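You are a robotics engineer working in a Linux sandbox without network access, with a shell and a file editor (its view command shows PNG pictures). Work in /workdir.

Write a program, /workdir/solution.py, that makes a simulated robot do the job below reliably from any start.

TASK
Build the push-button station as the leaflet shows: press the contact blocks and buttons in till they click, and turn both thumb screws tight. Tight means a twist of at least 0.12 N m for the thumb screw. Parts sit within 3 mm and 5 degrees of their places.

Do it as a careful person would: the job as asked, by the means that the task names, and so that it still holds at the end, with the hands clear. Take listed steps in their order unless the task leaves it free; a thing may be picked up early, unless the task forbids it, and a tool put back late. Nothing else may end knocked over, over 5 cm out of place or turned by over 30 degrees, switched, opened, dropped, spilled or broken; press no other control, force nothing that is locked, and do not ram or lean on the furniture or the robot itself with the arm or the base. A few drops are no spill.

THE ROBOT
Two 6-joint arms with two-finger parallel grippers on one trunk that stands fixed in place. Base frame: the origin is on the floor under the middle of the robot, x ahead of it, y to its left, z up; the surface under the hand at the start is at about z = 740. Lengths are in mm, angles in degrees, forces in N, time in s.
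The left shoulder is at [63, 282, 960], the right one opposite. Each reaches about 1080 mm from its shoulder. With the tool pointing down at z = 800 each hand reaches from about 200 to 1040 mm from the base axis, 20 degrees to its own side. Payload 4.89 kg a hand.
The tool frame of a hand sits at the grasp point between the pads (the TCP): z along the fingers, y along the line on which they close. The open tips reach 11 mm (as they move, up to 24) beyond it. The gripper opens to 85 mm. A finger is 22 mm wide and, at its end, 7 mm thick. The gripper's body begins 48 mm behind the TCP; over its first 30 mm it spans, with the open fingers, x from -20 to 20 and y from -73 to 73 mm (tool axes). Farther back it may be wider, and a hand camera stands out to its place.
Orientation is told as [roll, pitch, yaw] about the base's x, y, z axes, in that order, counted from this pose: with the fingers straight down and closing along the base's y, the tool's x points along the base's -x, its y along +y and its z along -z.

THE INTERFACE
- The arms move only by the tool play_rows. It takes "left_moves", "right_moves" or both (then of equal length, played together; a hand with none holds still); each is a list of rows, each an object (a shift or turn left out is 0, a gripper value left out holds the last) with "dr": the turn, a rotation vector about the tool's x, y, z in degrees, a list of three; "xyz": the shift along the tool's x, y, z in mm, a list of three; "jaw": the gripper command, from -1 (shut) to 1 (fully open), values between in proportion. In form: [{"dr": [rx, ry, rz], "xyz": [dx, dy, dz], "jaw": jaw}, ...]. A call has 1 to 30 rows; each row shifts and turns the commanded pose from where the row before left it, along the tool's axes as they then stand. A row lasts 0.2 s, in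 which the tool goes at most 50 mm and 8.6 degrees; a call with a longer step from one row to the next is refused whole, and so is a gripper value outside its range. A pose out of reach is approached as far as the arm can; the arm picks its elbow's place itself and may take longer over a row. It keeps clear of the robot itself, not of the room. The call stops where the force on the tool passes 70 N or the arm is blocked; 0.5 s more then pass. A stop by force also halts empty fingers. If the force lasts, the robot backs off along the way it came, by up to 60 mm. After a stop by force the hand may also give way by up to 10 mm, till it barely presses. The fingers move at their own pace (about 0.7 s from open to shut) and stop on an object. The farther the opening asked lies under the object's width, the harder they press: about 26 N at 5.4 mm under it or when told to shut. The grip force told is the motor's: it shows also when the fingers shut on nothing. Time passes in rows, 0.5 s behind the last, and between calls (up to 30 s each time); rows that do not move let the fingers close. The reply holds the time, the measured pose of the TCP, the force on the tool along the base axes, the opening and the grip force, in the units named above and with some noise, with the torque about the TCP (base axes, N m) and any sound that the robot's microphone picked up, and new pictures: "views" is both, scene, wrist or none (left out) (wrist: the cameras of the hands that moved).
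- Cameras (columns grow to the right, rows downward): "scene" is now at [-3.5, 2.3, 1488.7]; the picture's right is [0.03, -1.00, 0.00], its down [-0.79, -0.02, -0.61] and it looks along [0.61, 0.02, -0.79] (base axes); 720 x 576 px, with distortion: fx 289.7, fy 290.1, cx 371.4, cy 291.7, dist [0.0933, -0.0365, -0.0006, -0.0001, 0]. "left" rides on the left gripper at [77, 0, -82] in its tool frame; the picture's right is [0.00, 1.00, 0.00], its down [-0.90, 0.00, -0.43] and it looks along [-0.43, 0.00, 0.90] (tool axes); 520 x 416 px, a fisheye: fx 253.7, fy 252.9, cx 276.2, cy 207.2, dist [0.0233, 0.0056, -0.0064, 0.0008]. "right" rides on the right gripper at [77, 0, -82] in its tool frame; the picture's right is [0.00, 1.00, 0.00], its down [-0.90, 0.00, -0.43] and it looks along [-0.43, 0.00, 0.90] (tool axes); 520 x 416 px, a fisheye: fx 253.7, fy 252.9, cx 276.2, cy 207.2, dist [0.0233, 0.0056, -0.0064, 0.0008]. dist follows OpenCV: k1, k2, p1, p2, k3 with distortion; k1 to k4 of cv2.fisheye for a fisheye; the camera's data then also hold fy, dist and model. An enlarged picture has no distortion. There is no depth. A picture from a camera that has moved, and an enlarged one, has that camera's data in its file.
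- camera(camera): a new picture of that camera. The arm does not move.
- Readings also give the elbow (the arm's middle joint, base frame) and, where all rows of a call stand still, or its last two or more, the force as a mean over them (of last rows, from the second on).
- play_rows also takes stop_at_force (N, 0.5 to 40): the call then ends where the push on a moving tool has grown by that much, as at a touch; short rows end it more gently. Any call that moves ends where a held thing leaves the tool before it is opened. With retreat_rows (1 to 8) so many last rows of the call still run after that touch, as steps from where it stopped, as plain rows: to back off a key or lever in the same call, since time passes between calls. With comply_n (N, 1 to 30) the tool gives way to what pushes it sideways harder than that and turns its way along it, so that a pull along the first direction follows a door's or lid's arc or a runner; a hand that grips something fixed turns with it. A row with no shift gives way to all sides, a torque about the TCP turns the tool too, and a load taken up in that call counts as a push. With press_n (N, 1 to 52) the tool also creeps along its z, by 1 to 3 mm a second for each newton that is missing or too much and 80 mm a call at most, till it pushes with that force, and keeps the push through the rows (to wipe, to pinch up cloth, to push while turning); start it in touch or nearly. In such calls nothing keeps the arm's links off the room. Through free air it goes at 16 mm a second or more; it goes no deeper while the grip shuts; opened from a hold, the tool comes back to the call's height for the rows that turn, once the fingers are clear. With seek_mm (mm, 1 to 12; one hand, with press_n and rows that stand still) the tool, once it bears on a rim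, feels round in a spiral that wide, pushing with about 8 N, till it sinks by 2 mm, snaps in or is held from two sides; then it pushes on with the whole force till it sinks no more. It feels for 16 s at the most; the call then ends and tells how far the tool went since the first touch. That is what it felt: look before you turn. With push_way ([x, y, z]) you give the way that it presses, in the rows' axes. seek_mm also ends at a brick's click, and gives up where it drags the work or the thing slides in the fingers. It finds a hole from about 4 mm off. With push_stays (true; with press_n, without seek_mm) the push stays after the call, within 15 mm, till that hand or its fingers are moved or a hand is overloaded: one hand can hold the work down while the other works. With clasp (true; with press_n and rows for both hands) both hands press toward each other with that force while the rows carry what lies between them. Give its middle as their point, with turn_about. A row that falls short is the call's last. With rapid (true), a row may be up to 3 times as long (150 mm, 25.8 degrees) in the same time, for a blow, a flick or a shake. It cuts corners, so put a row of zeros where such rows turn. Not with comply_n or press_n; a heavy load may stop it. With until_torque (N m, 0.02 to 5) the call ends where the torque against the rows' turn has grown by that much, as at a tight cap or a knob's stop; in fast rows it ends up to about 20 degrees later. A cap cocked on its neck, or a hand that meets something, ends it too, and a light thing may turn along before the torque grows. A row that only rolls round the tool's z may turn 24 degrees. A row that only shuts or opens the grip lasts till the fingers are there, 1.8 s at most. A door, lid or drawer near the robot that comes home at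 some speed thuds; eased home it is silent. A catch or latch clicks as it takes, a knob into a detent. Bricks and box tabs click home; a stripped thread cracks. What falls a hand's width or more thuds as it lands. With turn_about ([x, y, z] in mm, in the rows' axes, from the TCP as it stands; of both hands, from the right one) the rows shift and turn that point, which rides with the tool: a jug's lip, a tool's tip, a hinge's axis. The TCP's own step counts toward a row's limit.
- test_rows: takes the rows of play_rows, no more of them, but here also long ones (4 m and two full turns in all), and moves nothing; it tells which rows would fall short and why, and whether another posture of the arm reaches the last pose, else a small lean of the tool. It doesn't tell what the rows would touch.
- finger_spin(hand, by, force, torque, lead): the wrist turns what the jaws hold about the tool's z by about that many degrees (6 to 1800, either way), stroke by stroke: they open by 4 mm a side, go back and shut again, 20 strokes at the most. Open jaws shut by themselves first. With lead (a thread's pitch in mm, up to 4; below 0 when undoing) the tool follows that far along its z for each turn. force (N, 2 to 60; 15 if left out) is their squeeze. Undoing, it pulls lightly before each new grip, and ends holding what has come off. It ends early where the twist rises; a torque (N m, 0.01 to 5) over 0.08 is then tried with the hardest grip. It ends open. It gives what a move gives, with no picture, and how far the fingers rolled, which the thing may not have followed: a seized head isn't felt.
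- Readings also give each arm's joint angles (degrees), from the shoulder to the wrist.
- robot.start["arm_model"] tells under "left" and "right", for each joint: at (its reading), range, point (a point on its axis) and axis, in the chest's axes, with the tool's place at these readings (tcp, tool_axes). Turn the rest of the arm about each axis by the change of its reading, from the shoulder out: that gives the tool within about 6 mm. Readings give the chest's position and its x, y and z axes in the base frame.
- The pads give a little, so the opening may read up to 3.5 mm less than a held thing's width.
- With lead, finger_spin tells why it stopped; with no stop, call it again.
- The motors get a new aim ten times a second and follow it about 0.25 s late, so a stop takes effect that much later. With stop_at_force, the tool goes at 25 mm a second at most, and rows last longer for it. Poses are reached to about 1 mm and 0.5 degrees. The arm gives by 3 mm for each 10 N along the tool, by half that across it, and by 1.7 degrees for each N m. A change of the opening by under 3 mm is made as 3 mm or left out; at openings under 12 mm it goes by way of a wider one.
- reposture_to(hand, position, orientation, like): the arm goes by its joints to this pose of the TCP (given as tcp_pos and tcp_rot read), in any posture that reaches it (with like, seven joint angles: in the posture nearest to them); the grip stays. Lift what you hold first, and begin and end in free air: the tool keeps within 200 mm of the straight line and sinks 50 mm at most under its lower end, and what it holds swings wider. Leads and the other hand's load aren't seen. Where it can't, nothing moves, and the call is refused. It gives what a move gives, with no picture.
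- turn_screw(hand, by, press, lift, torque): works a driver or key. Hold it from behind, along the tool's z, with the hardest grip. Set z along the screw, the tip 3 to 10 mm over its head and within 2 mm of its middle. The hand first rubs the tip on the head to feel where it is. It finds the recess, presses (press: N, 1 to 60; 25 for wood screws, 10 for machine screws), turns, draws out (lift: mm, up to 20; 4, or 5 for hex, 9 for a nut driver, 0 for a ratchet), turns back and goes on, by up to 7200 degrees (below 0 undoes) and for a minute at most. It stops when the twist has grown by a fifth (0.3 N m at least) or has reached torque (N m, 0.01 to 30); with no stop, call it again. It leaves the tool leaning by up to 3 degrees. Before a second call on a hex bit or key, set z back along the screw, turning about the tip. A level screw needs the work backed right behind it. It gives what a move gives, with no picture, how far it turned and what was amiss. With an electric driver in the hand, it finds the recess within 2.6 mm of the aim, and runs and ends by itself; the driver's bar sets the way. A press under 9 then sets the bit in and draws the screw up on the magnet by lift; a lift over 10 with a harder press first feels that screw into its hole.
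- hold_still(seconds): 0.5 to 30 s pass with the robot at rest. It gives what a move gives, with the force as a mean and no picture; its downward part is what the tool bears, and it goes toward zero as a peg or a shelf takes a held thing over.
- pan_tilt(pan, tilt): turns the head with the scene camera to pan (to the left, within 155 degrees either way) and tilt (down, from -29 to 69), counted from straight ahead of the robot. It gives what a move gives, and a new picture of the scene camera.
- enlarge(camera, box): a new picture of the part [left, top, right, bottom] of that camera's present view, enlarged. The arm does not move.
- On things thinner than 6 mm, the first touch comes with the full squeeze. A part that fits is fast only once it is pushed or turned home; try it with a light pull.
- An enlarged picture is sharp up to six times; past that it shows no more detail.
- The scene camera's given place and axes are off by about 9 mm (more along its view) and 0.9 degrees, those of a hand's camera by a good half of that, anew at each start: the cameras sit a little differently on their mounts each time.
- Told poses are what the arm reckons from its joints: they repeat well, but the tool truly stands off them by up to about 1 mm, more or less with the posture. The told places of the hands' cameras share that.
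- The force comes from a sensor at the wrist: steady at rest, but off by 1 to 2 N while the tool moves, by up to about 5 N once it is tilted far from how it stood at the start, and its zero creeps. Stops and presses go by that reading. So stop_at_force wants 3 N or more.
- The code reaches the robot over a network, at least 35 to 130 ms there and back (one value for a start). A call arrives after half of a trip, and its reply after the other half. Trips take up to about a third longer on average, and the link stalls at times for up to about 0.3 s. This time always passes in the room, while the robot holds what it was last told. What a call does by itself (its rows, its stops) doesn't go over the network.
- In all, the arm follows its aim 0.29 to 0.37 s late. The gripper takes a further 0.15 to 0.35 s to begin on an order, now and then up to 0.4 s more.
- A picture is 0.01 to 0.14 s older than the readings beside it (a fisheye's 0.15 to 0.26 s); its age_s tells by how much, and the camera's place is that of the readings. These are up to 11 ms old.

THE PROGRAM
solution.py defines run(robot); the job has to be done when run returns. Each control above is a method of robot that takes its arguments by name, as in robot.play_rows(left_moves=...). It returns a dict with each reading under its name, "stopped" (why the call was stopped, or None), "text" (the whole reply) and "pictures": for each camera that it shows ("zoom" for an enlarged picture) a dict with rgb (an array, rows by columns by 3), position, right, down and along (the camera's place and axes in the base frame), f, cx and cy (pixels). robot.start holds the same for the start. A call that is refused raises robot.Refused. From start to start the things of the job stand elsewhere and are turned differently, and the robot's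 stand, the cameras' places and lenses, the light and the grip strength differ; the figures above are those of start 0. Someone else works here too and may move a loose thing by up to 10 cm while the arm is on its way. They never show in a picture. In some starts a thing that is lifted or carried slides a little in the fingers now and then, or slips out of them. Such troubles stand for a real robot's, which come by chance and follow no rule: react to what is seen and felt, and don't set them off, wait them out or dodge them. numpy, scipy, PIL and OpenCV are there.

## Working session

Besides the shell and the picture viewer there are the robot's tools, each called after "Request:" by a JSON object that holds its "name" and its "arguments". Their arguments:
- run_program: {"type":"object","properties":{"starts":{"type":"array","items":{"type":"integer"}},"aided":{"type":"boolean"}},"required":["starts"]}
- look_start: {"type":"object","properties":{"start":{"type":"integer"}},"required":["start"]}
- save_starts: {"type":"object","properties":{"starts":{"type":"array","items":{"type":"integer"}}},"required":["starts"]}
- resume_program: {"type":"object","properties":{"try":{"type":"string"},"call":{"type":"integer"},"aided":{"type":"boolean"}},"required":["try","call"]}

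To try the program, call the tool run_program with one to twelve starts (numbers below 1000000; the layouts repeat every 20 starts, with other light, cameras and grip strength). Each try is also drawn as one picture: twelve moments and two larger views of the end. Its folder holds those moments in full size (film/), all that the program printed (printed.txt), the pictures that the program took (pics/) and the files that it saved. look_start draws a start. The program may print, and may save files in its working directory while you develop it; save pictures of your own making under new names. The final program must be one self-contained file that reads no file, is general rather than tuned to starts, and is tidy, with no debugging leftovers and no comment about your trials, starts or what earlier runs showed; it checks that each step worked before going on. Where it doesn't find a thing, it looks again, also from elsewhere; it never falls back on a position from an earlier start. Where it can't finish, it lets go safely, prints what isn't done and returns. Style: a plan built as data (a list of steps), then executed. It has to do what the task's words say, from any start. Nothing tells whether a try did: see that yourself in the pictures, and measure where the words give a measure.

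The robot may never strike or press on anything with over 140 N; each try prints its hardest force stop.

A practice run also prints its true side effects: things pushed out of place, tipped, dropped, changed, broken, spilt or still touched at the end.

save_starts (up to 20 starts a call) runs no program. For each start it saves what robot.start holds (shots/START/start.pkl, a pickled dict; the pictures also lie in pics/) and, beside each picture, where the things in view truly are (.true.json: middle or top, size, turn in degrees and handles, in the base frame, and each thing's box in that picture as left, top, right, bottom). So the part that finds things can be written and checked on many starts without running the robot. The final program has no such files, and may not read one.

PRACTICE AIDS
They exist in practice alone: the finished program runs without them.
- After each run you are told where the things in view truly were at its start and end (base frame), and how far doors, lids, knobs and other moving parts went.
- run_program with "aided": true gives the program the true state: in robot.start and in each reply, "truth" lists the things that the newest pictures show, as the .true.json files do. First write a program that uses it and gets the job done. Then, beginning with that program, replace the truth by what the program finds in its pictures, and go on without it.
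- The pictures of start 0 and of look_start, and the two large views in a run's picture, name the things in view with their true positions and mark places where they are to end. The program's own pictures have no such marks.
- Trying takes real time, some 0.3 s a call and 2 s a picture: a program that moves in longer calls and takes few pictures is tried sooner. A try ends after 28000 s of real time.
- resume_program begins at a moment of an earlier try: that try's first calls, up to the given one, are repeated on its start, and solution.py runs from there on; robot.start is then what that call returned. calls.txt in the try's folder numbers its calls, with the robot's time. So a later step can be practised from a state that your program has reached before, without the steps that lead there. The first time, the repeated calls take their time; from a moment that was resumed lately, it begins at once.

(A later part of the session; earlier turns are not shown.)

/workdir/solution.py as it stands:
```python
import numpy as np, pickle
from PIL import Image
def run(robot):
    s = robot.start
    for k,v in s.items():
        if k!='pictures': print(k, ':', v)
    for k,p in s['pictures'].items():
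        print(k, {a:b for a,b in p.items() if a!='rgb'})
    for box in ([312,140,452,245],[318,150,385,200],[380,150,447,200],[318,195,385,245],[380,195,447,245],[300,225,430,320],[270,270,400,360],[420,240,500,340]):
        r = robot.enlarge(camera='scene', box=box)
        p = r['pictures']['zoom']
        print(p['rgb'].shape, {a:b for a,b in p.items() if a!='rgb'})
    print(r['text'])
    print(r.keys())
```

View /workdir/pics/ov0.png

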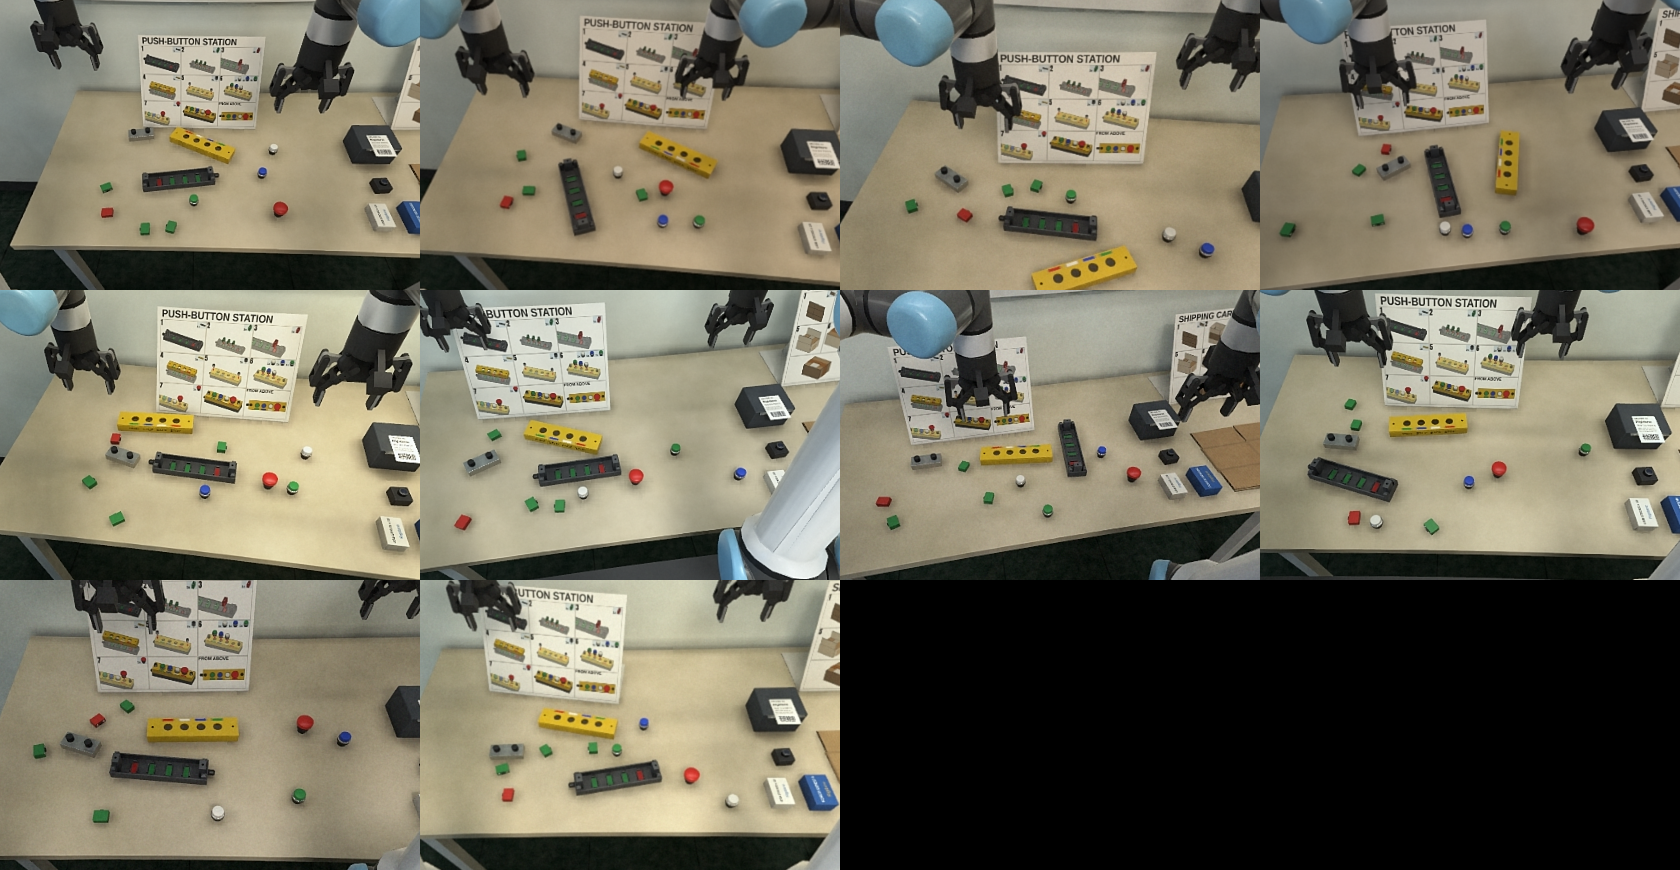

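View /workdir/pics/ov1.png

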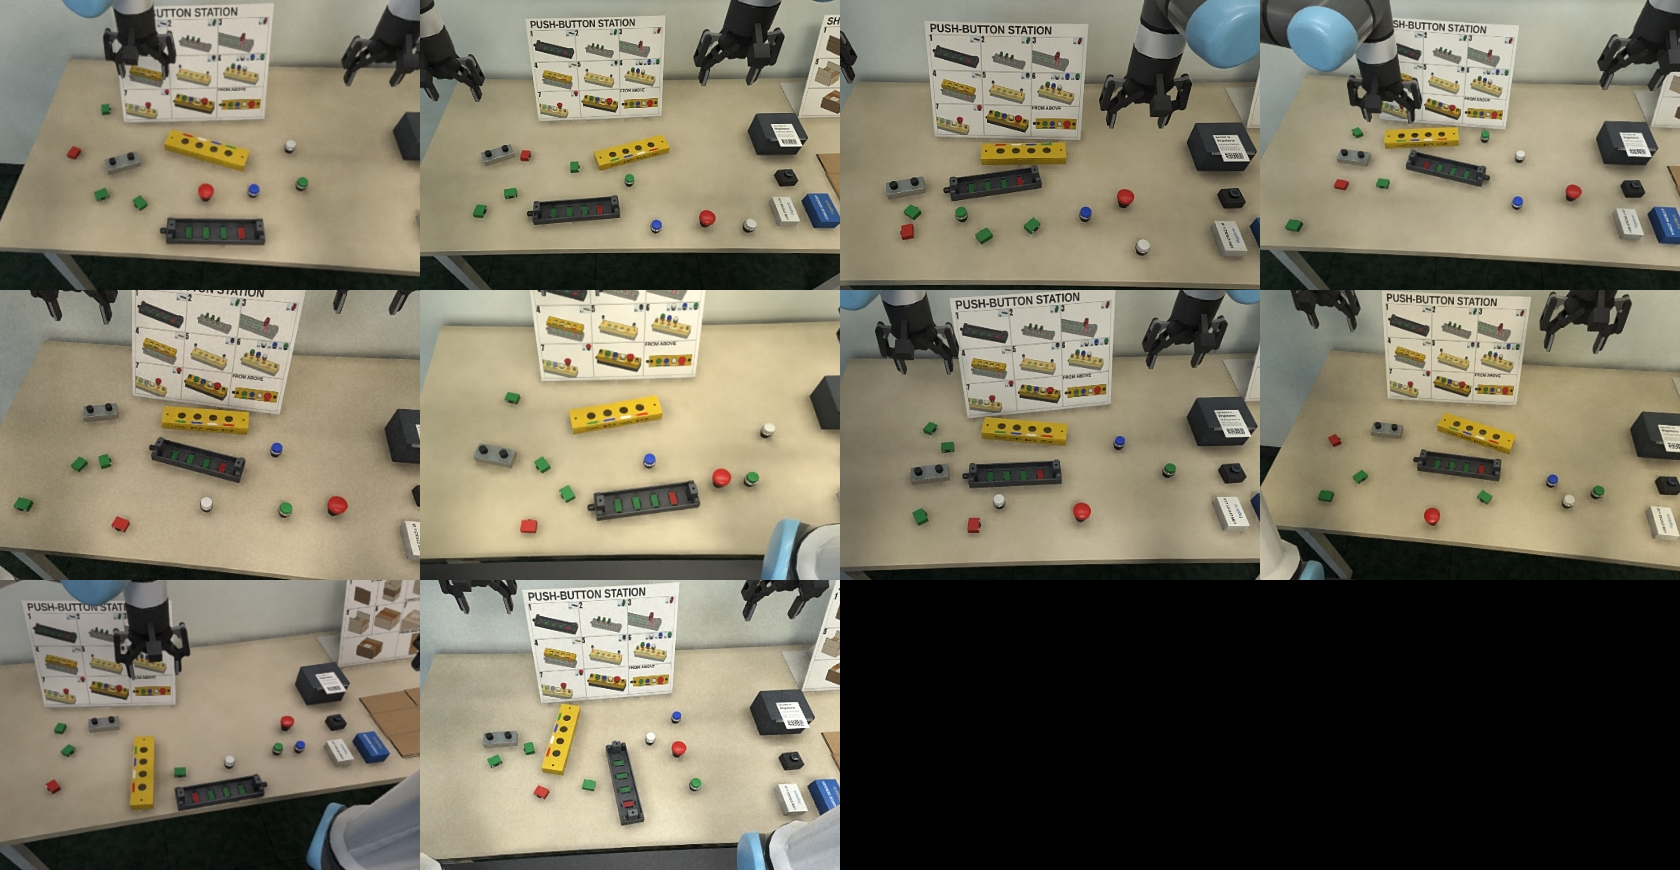

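```bash
mkdir -p /workdir/dev; cd /workdir; cat > dev/explib.py <<'EOF'
import numpy as np, pickle, json, cv2
from scipy.spatial.transform import Rotation as Rot
R0 = np.diag([-1., 1., -1.])
def rpy(r=0,p=0,y=0): return Rot.from_euler('xyz',[r,p,y],degrees=True).as_matrix() @ R0
def tool(yaw, tilt=0): return Rot.from_euler('z',yaw,degrees=True).as_matrix() @ Rot.from_euler('y',tilt,degrees=True).as_matrix() @ R0
LOG=[]
class Arm:
    def __init__(s, robot, side):
        s.r=robot; s.side=side; s.last=robot.start
    def pose(s):
        return np.array(s.last[s.side+'_tcp_pos'],float), rpy(*s.last[s.side+'_tcp_rot'])
    def rows(s, p, R, step=45, astep=8, jaw=None):
        p0,Ra=s.pose()
        rv=Rot.from_matrix(Ra.T@R).as_rotvec(degrees=True)
        n=int(max(1,np.ceil(np.linalg.norm(p-p0)/step),np.ceil(np.linalg.norm(rv)/astep)))
        out=[]; Rc=Ra
        for i in range(n):
            out.append({'xyz':(Rc.T@((p-p0)/n)).tolist(),'dr':(rv/n).tolist()})
            if jaw is not None: out[-1]['jaw']=jaw
            Rc=Rc@Rot.from_rotvec(rv/n,degrees=True).as_matrix()
        return out
    def play(s, rows, **k):
        for i in range(0,len(rows),30):
            s.last=s.r.play_rows(**{s.side+'_moves':rows[i:i+30]},**k)
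            if s.last['stopped']: print('STOP',s.last['stopped']); break
        return s.last
    def go(s,p,R,step=45,astep=8,jaw=None,**k):
        p=np.array(p,float)
        s.play(s.rows(p,R,step,astep,jaw),**k)
        q,Q=s.pose()
        print(s.side,'go',p.round(1),'err',(q-p).round(2),Rot.from_matrix(R.T@Q).as_rotvec(degrees=True).round(2),'F',s.last[s.side+'_ft_force'],'w',s.last[s.side+'_gripper_width'],'t',s.last['clock'], s.last[s.side+'_joint angles'])
        return s.last
    def jaw(s,j):
        s.play([{'jaw':j}])
        print('jaw',j,s.last[s.side+'_gripper_width'],s.last[s.side+'_grip_force'])
    def pic(s,tag='',box=None):
        r = s.r.camera(camera=s.side) if box is None else s.r.enlarge(camera=s.side,box=box)
        p=r['pictures'][s.side if box is None else 'zoom']
        LOG.append(dict(tag=tag,side=s.side,pic=p,pose=s.pose(),truth=r.get('truth'),w=s.last[s.side+'_gripper_width']))
        return p
def truth(robot,name):
    return [t for t in robot.start['truth'] if t['name']==name]
def save(): pickle.dump(LOG,open('log.pkl','wb'))
def cam_at(target, dist, R):
    along=R@np.array([-0.43,0,0.903])
    return np.array(target,float)-along*dist-R@np.array([77,0,-82.])
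EOF
cat > dev/e1.py <<'EOF'
def run(robot):
    L=Arm(robot,'left'); Rr=Arm(robot,'right')
    b=truth(robot,'station base')[0]; l=truth(robot,'station lid')[0]
    Rr.go([450,-400,1050],tool(0))
    c=np.array(b['centre']); 
    for yaw,tilt,d in [(8,25.5,190),(8,0,200),(98,0,230),(-82,0,230),(8,-15,190)]:
        R=tool(yaw,tilt)
        L.go(cam_at(c,d,R),R)
        L.go(cam_at(c,d,R),R)
        L.pic('base')
        L.pic('base',[96,70,456,350])
    print(L.last['text'])
    save()
EOF
cat dev/explib.py dev/e1.py > solution.py
```

```text
(no output)
```

Request:
{"name": "run_program", "arguments": {"starts": [0], "aided": true}}

```text
start 0: the program ran to its end; ended at 21 s after 21 calls; force stops 0; side effects: none; picture: runs/003_start0/film.png
truly, at the start (base frame, mm): station base middle [569.0, 43.0, 762.0], turned 98.0 degrees; station lid middle [722.0, -23.0, 753.0], turned 63.0 degrees; contact block middle [398.0, 67.0, 747.0], turned 76.0 degrees; push button middle [483.0, 2.0, 756.0], turned 165.0 degrees; contact block middle [390.0, 140.0, 747.0], turned 94.0 degrees; push button middle [593.0, -217.0, 756.0], turned -136.0 degrees; contact block middle [532.0, 277.0, 747.0], turned -151.0 degrees; push button middle [699.0, -268.0, 756.0], turned 133.0 degrees; contact block middle [444.0, 257.0, 747.0], turned 6.0 degrees; mushroom button middle [450.0, -248.0, 762.0], turned -17.0 degrees; thumb screw middle [769.0, 222.0, 759.0], turned 100.0 degrees; thumb screw middle [777.0, 173.0, 759.0], turned 100.0 degrees; screw stand middle [773.0, 198.0, 750.0], turned -80.0 degrees; stick box middle [440.0, -525.0, 754.0], turned -90.0 degrees
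truly, at the end (base frame, mm): station base middle [569.0, 43.0, 762.0], turned 98.0 degrees; station lid middle [722.0, -23.0, 753.0], turned 63.0 degrees; contact block middle [398.0, 67.0, 747.0], turned 76.0 degrees; push button middle [483.0, 2.0, 756.0], turned 165.0 degrees; contact block middle [390.0, 140.0, 747.0], turned 94.0 degrees; push button middle [593.0, -217.0, 756.0], turned -136.0 degrees; contact block middle [532.0, 277.0, 747.0], turned -151.0 degrees; push button middle [699.0, -268.0, 756.0], turned 133.0 degrees; contact block middle [444.0, 257.0, 747.0], turned 6.0 degrees; mushroom button middle [450.0, -248.0, 762.0], turned -17.0 degrees; thumb screw middle [769.0, 222.0, 759.0], turned 100.0 degrees; thumb screw middle [777.0, 173.0, 759.0], turned 100.0 degrees; screw stand middle [773.0, 198.0, 750.0], turned -80.0 degrees; stick box middle [440.0, -525.0, 754.0], turned -90.0 degrees; wrist camera middle [553.0, -570.0, 758.0], turned -86.0 degrees; sensor box middle [440.0, -618.0, 758.0], turned -90.0 degrees
right go [ 450. -400. 1050.] err [-0.7  0.3 -0.1] [-0.1 -0.2 -0. ] F [-0.4, -0.2, 0.1] w 85.1 t 1.7 [-17.2, -16.3, 0.0, 117.5, 101.3, 89.8, -17.2]
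left go [603.   47.8 844.9] err [-0.68 -0.98 -0.47] [-0.  0.  0.] F [2.2, 0.2, -1.6] w 85.1 t 4.0 [18.6, 41.8, 0.0, 74.6, 93.3, 78.9, 24.4]
left go [603.   47.8 844.9] err [0.42 0.92 0.63] [-0.  0.  0.] F [0.5, -0.7, -1.6] w 85.1 t 4.9 [18.4, 41.7, 0.0, 74.6, 93.2, 79.0, 24.2]
left go [560.1  41.7 860.6] err [0.31 0.55 0.3 ] [ 0.3 -0.  -0.1] F [0.1, -0.3, -0.6] w 85.1 t 6.6 [24.6, 27.6, 0.0, 99.1, 126.9, 89.8, 32.7]
left go [560.1  41.7 860.6] err [ 0.31 -0.65 -0.7 ] [-0.2 -0.1 -0.1] F [0.8, -1.0, 0.3] w 85.1 t 7.5 [24.9, 27.9, 0.0, 98.7, 126.5, 90.2, 33.0]
left go [572.   21.3 887.7] err [-0.25 -0.11 -0.09] [-0.3 -0.3  0.4] F [-0.8, 0.3, -0.8] w 85.1 t 10.7 [26.0, 28.3, 0.0, 93.0, 120.9, 90.1, 123.7]
left go [572.   21.3 887.7] err [-0.25 -0.11  0.01] [ 0.2  0.3 -0.1] F [-0.7, -0.2, -0.5] w 85.1 t 11.6 [26.0, 28.0, 0.0, 93.7, 122.0, 89.9, 124.0]
left go [566.   64.7 887.7] err [  5.35 -28.29   0.21] [ -0.28   0.28 127.4 ] F [0.2, -0.7, 0.0] w 85.1 t 14.1 [24.8, 26.9, 0.0, 95.3, 122.6, 90.1, 175.4]
left go [566.   64.7 887.7] err [  5.45 -27.39   0.51] [ -0.83  -0.   127.4 ] F [-0.2, -1.4, 0.4] w 85.1 t 15.0 [24.5, 26.7, 0.0, 95.7, 123.0, 89.6, 175.1]
left go [541.5  39.1 847.3] err [ 0.05 -0.44 -0.3 ] [-0.47  0.1   0.1 ] F [-0.6, -0.5, 0.8] w 85.1 t 19.4 [29.5, 26.2, 0.0, 109.6, 147.4, 99.3, 36.5]
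left go [541.5  39.1 847.3] err [ 0.15 -0.44 -0.4 ] [ 0.07  0.2  -0.1 ] F [-0.9, -0.6, 0.8] w 85.1 t 20.3 [29.3, 26.1, 0.0, 109.8, 147.8, 98.9, 36.4]
clock: 20.3
left_tcp_pos: [541.7, 38.7, 846.9]
left_tcp_rot: [-0.1, -14.8, 8.1]
left_ft_force: [-0.9, -0.6, 0.8]
left_torque: [0.11, -0.08, 0.0]
left_gripper_width: 85.1
left_grip_force: 0.0
left_joint angles: [29.3, 26.1, 0.0, 109.8, 147.8, 98.9, 36.4]
left_elbow: [218.8, 322.1, 1342.1]
right_tcp_pos: [449.7, -399.5, 1049.8]
right_tcp_rot: [-0.1, -0.1, 0.0]
right_ft_force: [-0.3, -0.1, 0.1]
right_torque: [0.02, -0.03, 0.02]
right_gripper_width: 85.1
right_grip_force: 0.1
right_joint angles: [-17.0, -16.1, 0.0, 117.4, 101.3, 90.1, -17.0]
right_elbow: [-51.0, -379.0, 1367.9]
left joints allow a turn about the tool's z of: [210.0, -130.0]
chest position: [0.1, 0.1, 959.8]
chest axes: [[1.0, 0.0, 0.0], [0.0, 1.0, 0.0], [0.0, 0.0, 1.0]]
head pan, tilt: [1.6, 52.4]
```

```bash
cd /workdir; ls runs/003_start0 runs/003_start0/pics; cat > dev/mont.py <<'EOF'
import sys
from PIL import Image
def mont(files,out,cols=2,scale=1):
    ims=[Image.open(f).convert('RGB') for f in files]
    ims=[i.resize((int(i.width*scale),int(i.height*scale)),Image.LANCZOS) for i in ims]
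    w=max(i.width for i in ims); h=max(i.height for i in ims)
    W=Image.new('RGB',(w*cols,h*((len(ims)+cols-1)//cols)))
    for k,i in enumerate(ims): W.paste(i,((k%cols)*w,(k//cols)*h))
    W.save(out)
if __name__=='__main__':
    mont(sys.argv[4:],sys.argv[1],int(sys.argv[2]),float(sys.argv[3]))
EOF
python3 dev/mont.py pics/m.png 3 1 runs/003_start0/pics/00[12346]_*.png runs/003_start0/pics/010_*.png; cat runs/003_start0/pics/002_zoom.json; head -5 runs/003_start0/calls.txt | cut -c1-300
```

```text
runs/003_start0:
calls.txt
film
film.png
log.pkl
pics
printed.txt
solution.py

runs/003_start0/pics:
000_left.json
000_left.png
000_right.json
000_right.png
000_scene.json
000_scene.png
004_left.json
004_left.png
005_zoom.json
005_zoom.png
009_left.json
009_left.png
010_zoom.json
010_zoom.png
014_left.json
014_left.png
015_zoom.json
015_zoom.png
018_left.json
018_left.png
019_zoom.json
019_zoom.png
023_left.json
023_left.png
024_zoom.json
024_zoom.png
1 1.7 s play_rows
2 4.0 s play_rows
3 4.9 s play_rows
4 5.0 s camera
5 5.0 s enlargecat: runs/003_start0/pics/002_zoom.json: No such file or directory
```

View /workdir/pics/m.png

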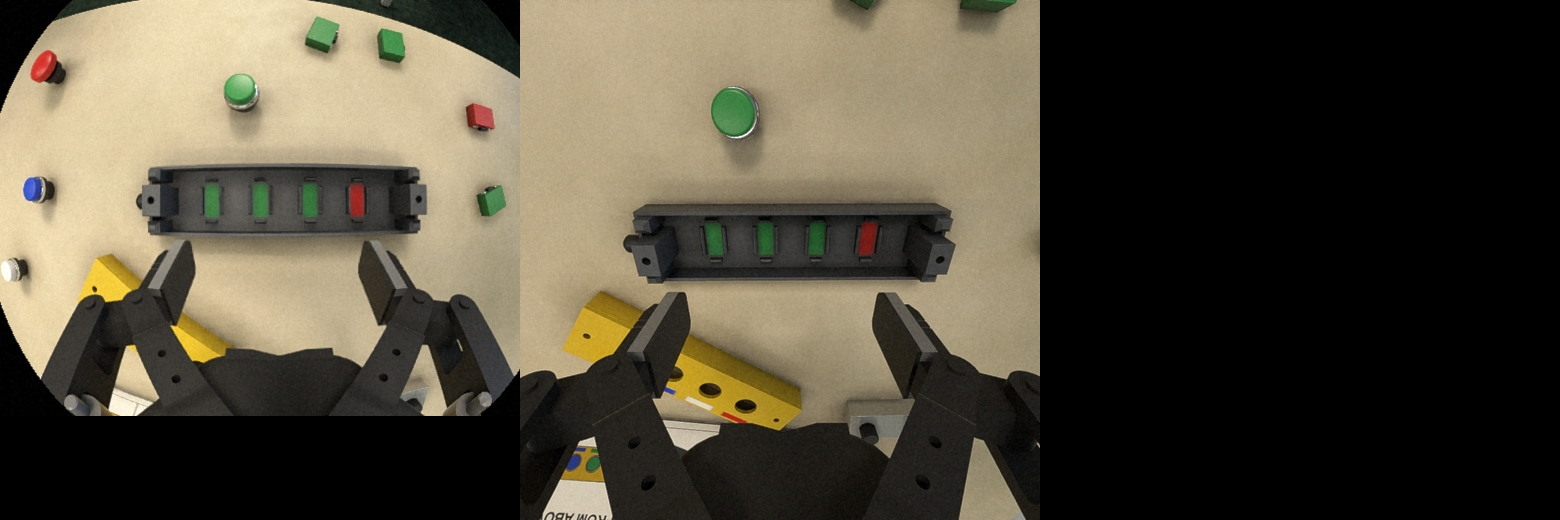

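```bash
cd /workdir; cat runs/003_start0/pics/010_zoom.json; echo; cat runs/003_start0/pics/009_left.json; python3 - <<'EOF'
import re
s=open('/workdir/dev/explib.py').read()
s=s.replace("s.r=robot; s.side=side; s.last=robot.start","s.r=robot; s.side=side; s.last=robot.start; s.cmd=s.pose(); s.view=None")
s=s.replace("p0,Ra=s.pose()\n        rv","p0,Ra=s.cmd\n        rv")
s=s.replace("""            if s.last['stopped']: print('STOP',s.last['stopped']); break
""","""            p,R=s.cmd
            for r in rows[i:i+30]:
                p=p+R@np.array(r.get('xyz',[0,0,0.])); R=R@Rot.from_rotvec(r.get('dr',[0,0,0.]),degrees=True).as_matrix()
            s.cmd=(p,R)
            if s.last['stopped']: print('STOP',s.last['stopped']); s.cmd=s.pose(); break
""")
s=s.replace("        LOG.append","        if box is None: s.view=p\n        LOG.append")
s=s.replace("def truth(","""    def zoom(s,X,size,tag=''):
        p,R=s.pose()
        c=p+R@np.array([77,0,-82.]); A=R@np.array([[0,1,0],[-.903,0,-.43],[-.43,0,.903]]).T
        d=A.T@(np.array(X,float)-c); r=np.hypot(d[0],d[1]); th=np.arctan2(r,d[2])
        u=276+253.7*th*d[0]/r; v=207+253.7*th*d[1]/r
        h=253.7*size/2/np.linalg.norm(d)
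        return s.pic(tag,[int(max(0,u-h)),int(max(0,v-h)),int(min(520,u+h)),int(min(416,v+h))])
def truth(""")
open('/workdir/dev/explib.py','w').write(s)
EOF
cat > dev/e1.py <<'EOF'
def run(robot):
    L=Arm(robot,'left'); Rr=Arm(robot,'right')
    b=truth(robot,'station base')[0]; l=truth(robot,'station lid')[0]
    Rr.go([450,-400,1050],tool(0))
    c=np.array(b['centre']); u=np.array([np.cos(np.radians(98)),np.sin(np.radians(98)),0])
    c[2]=750
    for off,yaw,tilt,d,size in [(60,8,25.5,170,70),(105,8,25.5,170,80),(-100,8,25.5,170,80),(60,8,-5,170,70),(105,8,-5,170,80),(60,98,0,170,70),(105,98,0,170,80),(-100,-82,0,170,80)]:
        R=tool(yaw,tilt); X=c+u*off
        L.go(cam_at(X,d,R),R)
        L.zoom(X,size,'base')
    L.go([560,200,950],tool(0))
    for X,yaw,tilt,d,size in [([532,277,747],29,-20,170,60),([532,277,747],29,25,160,60),([532,277,747],119,-20,170,60),([483,2,756],0,-30,180,60),([773,198,755],10,-30,190,110)]:
        R=tool(yaw,tilt)
        L.go(cam_at(X,d,R),R)
        L.zoom(X,size,'p')
    L.go([560,300,950],tool(0))
    R=tool(0,-30); X=[450,-248,762]
    Rr.go(cam_at(X,190,R),R); Rr.zoom(X,70)
    save()
EOF
cat dev/explib.py dev/e1.py > solution.py
```

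```text
{"position": [483.5, 31.4, 941.6], "right": [-0.1409, 0.99, 0.0046], "down": [0.8937, 0.1252, 0.4309], "along": [0.426, 0.0648, -0.9024], "f": 269.3, "cx": 260.2, "cy": 254.6, "age_s": 0.214}
{"position": [483.5, 31.4, 941.7], "right": [-0.1409, 0.99, 0.0047], "down": [0.8937, 0.1252, 0.4309], "along": [0.426, 0.0649, -0.9024], "f": 253.7, "cx": 276.2, "cy": 207.2, "fy": 252.9, "dist": [0.0233, 0.0056, -0.0064, 0.0008], "model": "fisheye", "age_s": 0.19}
```

Request:
{"name": "run_program", "arguments": {"starts": [0], "aided": true}}

```text
start 0: the program ran to its end; ended at 41 s after 31 calls; force stops 0; side effects: none; picture: runs/004_start0/film.png
truly, at the start (base frame, mm): station base middle [569.0, 43.0, 762.0], turned 98.0 degrees; station lid middle [722.0, -23.0, 753.0], turned 63.0 degrees; contact block middle [398.0, 67.0, 747.0], turned 76.0 degrees; push button middle [483.0, 2.0, 756.0], turned 165.0 degrees; contact block middle [390.0, 140.0, 747.0], turned 94.0 degrees; push button middle [593.0, -217.0, 756.0], turned -136.0 degrees; contact block middle [532.0, 277.0, 747.0], turned -151.0 degrees; push button middle [699.0, -268.0, 756.0], turned 133.0 degrees; contact block middle [444.0, 257.0, 747.0], turned 6.0 degrees; mushroom button middle [450.0, -248.0, 762.0], turned -17.0 degrees; thumb screw middle [769.0, 222.0, 759.0], turned 100.0 degrees; thumb screw middle [777.0, 173.0, 759.0], turned 100.0 degrees; screw stand middle [773.0, 198.0, 750.0], turned -80.0 degrees; stick box middle [440.0, -525.0, 754.0], turned -90.0 degrees
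truly, at the end (base frame, mm): station base middle [569.0, 43.0, 762.0], turned 98.0 degrees; station lid middle [722.0, -23.0, 753.0], turned 63.0 degrees; contact block middle [398.0, 67.0, 747.0], turned 76.0 degrees; push button middle [483.0, 2.0, 756.0], turned 165.0 degrees; contact block middle [390.0, 140.0, 747.0], turned 94.0 degrees; push button middle [593.0, -217.0, 756.0], turned -136.0 degrees; contact block middle [532.0, 277.0, 747.0], turned -151.0 degrees; push button middle [699.0, -268.0, 756.0], turned 133.0 degrees; contact block middle [444.0, 257.0, 747.0], turned 6.0 degrees; mushroom button middle [450.0, -248.0, 762.0], turned -17.0 degrees; thumb screw middle [769.0, 222.0, 759.0], turned 100.0 degrees; thumb screw middle [777.0, 173.0, 759.0], turned 100.0 degrees; stick box middle [440.0, -525.0, 754.0], turned -90.0 degrees; screw stand middle [773.0, 198.0, 750.0], turned -80.0 degrees; wrist camera middle [553.0, -570.0, 758.0], turned -86.0 degrees; sensor box middle [440.0, -618.0, 758.0], turned -90.0 degrees
right go [ 450. -400. 1050.] err [-0.3  0.1 -0.2] [-0.1 -0.2 -0. ] F [-0.3, 0.1, -0.2] w 85.1 t 1.7 [-17.2, -16.2, 0.0, 117.5, 101.4, 89.8, -17.2]
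left go [594.6 107.2 812.9] err [-0.32 -0.69 -0.26] [-0.19  0.2   0.18] F [1.9, -0.4, -1.7] w 85.1 t 4.0 [14.2, 39.9, 0.0, 83.2, 99.1, 80.7, 20.0]
left go [588.4 151.8 812.9] err [0.04 0.25 0.14] [0.11 0.1  0.18] F [1.0, -0.6, -1.4] w 85.1 t 5.2 [10.5, 37.1, 0.0, 88.2, 100.9, 82.1, 16.6]
left go [616.9 -51.3 812.9] err [ 0.41  1.15 -0.06] [0.01 0.1  0.18] F [1.3, -0.7, -2.5] w 85.1 t 7.8 [25.0, 52.4, 0.0, 60.2, 90.7, 76.4, 30.2]
left go [558.3 102.1 821.6] err [-0.63  0.41  0.62] [-0.18  0.1   0.2 ] F [-0.9, -0.8, 0.1] w 85.1 t 9.6 [20.4, 26.6, 0.0, 109.9, 140.7, 92.4, 28.2]
left go [552.1 146.7 821.6] err [0.14 0.05 0.22] [-0.28  0.2   0.2 ] F [-0.6, -0.8, 0.2] w 85.1 t 11.5 [16.2, 23.8, 0.0, 114.7, 142.8, 92.2, 24.0]
left go [560.1 106.3 821.5] err [-0.21 -0.88 -0.31] [-0.2 -0.1 -0.1] F [-0.6, 0.1, 0.0] w 85.1 t 14.7 [19.0, 27.4, 0.0, 106.9, 134.1, 90.0, 117.1]
left go [553.8 150.8 821.5] err [ 0.46 -0.04 -0.31] [-0.2  0.1  0.1] F [-0.3, -1.0, 0.4] w 85.1 t 15.6 [14.7, 24.5, 0.0, 111.8, 136.2, 89.8, 112.6]
left go [583.5 -59.9 821.5] err [ 0.04 -0.31 -0.51] [ 0.3 -0.1  0.2] F [-0.4, 0.3, -0.7] w 85.1 t 21.0 [31.6, 40.2, 0.0, 84.1, 124.2, 89.8, -50.7]
left go [560. 200. 950.] err [ 0.7 -0.3  0.3] [ 0.  -0.2  0.2] F [-0.4, -0.3, -0.5] w 85.1 t 24.0 [9.6, 11.4, 0.0, 106.7, 118.3, 90.1, 9.4]
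left go [513.8 266.9 815.5] err [ 0.49 -0.62  0.07] [ 0.13 -0.1   0.09] F [-0.9, -0.6, 1.4] w 85.1 t 25.7 [8.6, 18.0, 0.0, 134.9, 169.1, 102.0, 35.8]
left go [561.6 293.4 800.2] err [ 0.61 -1.    0.74] [-0.33  0.1   0.27] F [0.7, -1.0, -1.0] w 85.1 t 27.6 [-5.4, 29.2, 0.0, 104.5, 110.4, 80.5, 21.3]
left go [542.1 258.8 815.5] err [ 0.62 -0.91  0.37] [0.13 0.   0.09] F [1.3, 0.0, -0.8] w 85.1 t 31.1 [10.7, 25.5, 0.0, 109.7, 122.1, 105.4, 131.3]
left go [442.4   2.  825.5] err [-1.58 -0.2  -0.25] [ 0.2  -0.2   0.35] F [-1.1, -0.2, 0.8] w 85.1 t 34.9 [42.3, 27.0, 0.0, 124.3, 174.8, 109.6, 37.8]
left go [724.9 189.5 830.2] err [ 0.61 -1.72  0.48] [0.1  0.1  0.35] F [-2.4, -0.5, 1.6] w 85.1 t 37.3 [11.9, 36.8, 0.0, 104.7, 169.6, 100.6, 18.9]
left go [560. 300. 950.] err [ 0.8 -0.6 -0.3] [ 0.2 -0.1  0.3] F [0.6, -1.4, -1.1] w 85.1 t 39.3 [-1.6, 7.3, 0.0, 111.7, 119.1, 89.8, -2.0]
right go [ 401.1 -248.   837.2] err [ 0.46 -0.3   0.58] [ 0.1  -0.1   0.17] F [0.3, 0.6, 0.1] w 85.1 t 41.3 [9.3, 9.3, 0.0, 157.5, 196.6, 94.7, 8.3]
```

```bash
cd /workdir; f=(runs/004_start0/pics/*zoom.png); python3 dev/mont.py pics/m.png 3 1 ${f[@]:0:6};  python3 dev/mont.py pics/m2.png 4 0.9 ${f[@]:6:8}
```

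```text
(no output)
```

View /workdir/pics/m.png

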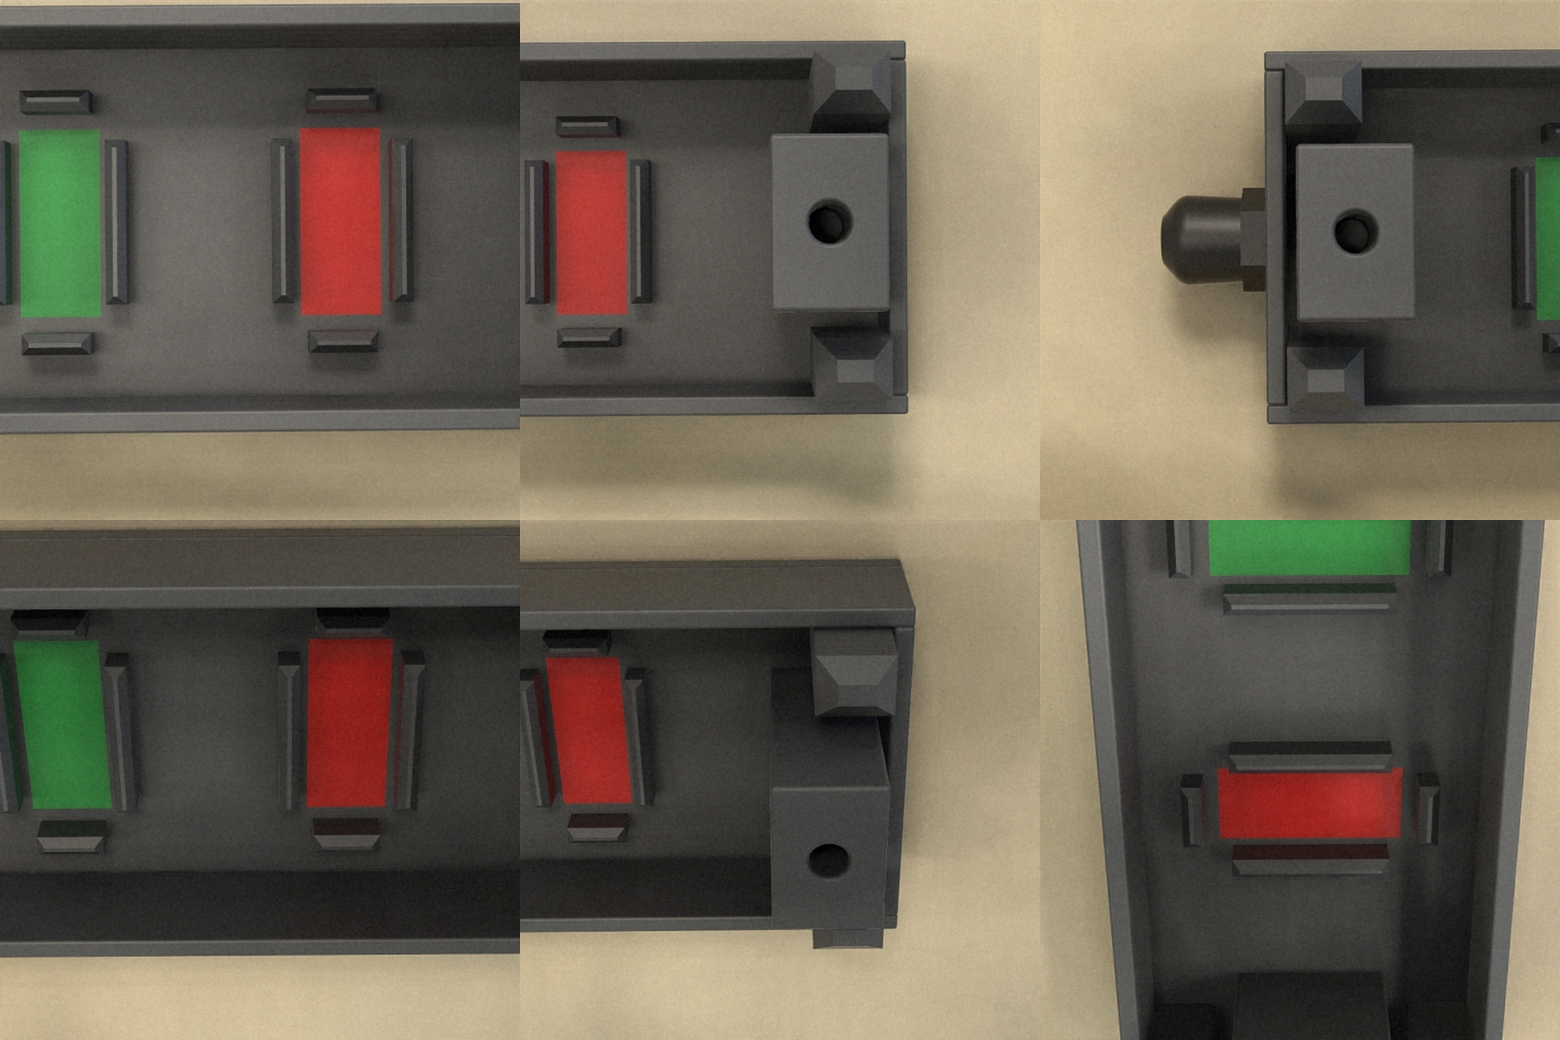

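View /workdir/pics/m2.png

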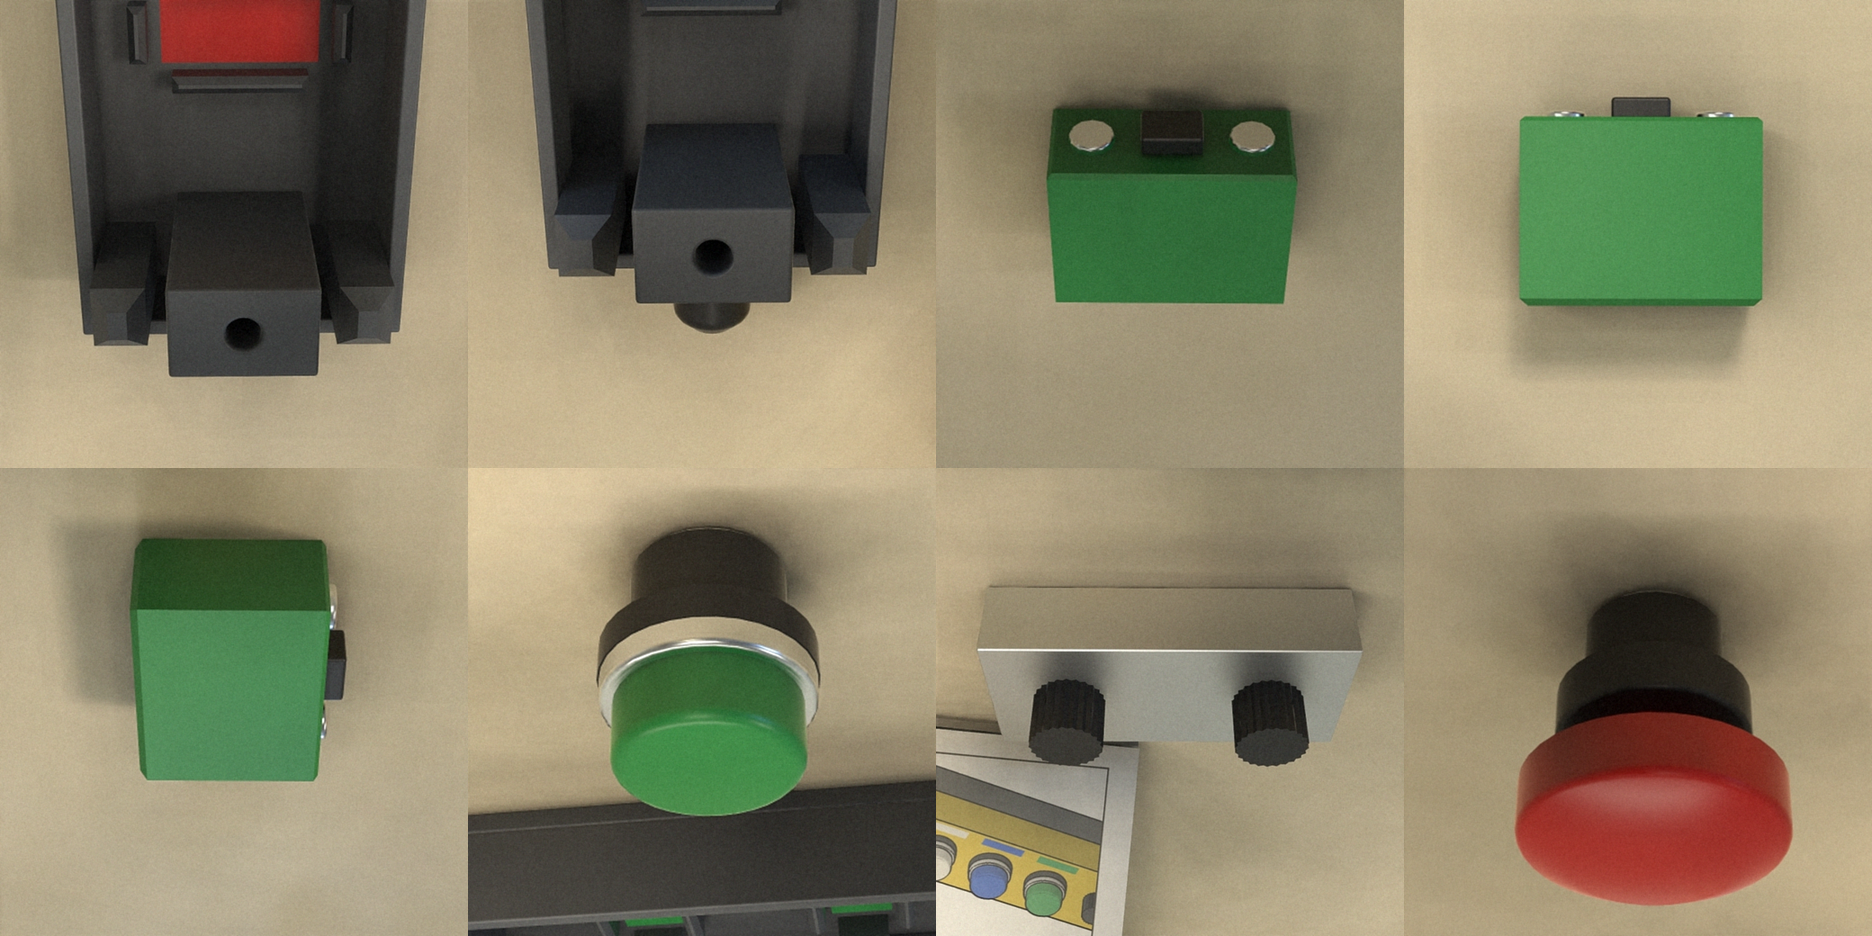

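```bash
cd /workdir; python3 dev/mont.py pics/m.png 2 1 runs/002_start0/pics/00[2345]_zoom.png
cat > dev/e1.py <<'EOF'
def run(robot):
    L=Arm(robot,'left'); Rr=Arm(robot,'right')
    l=truth(robot,'station lid')[0]
    Rr.go([450,-400,1050],tool(0))
    c=np.array(l['centre']); u=np.array([np.cos(np.radians(63)),np.sin(np.radians(63)),0])
    c[2]=766
    for off,yaw,tilt,d,size in [(0,-27,25.5,230,250),(75,-27,25.5,170,90),(-75,-27,25.5,170,90),(75,-27,-20,170,90),(-75,-27,-20,170,90),(75,63,-10,170,90)]:
        R=tool(yaw,tilt); X=c+u*off
        L.go(cam_at(X,d,R),R)
        L.zoom(X,size,'lid')
    L.go([560,100,950],tool(0))
    R=tool(0,-45); X=[850,-20,880]
    L.go([640,-20,930],R)
    L.pic()
    for b in ([130,20,280,170],[230,20,380,170],[130,120,280,270],[230,120,380,270]): L.pic('',b)
    save()
EOF
cat dev/explib.py dev/e1.py > solution.py
```

```text
(no output)
```

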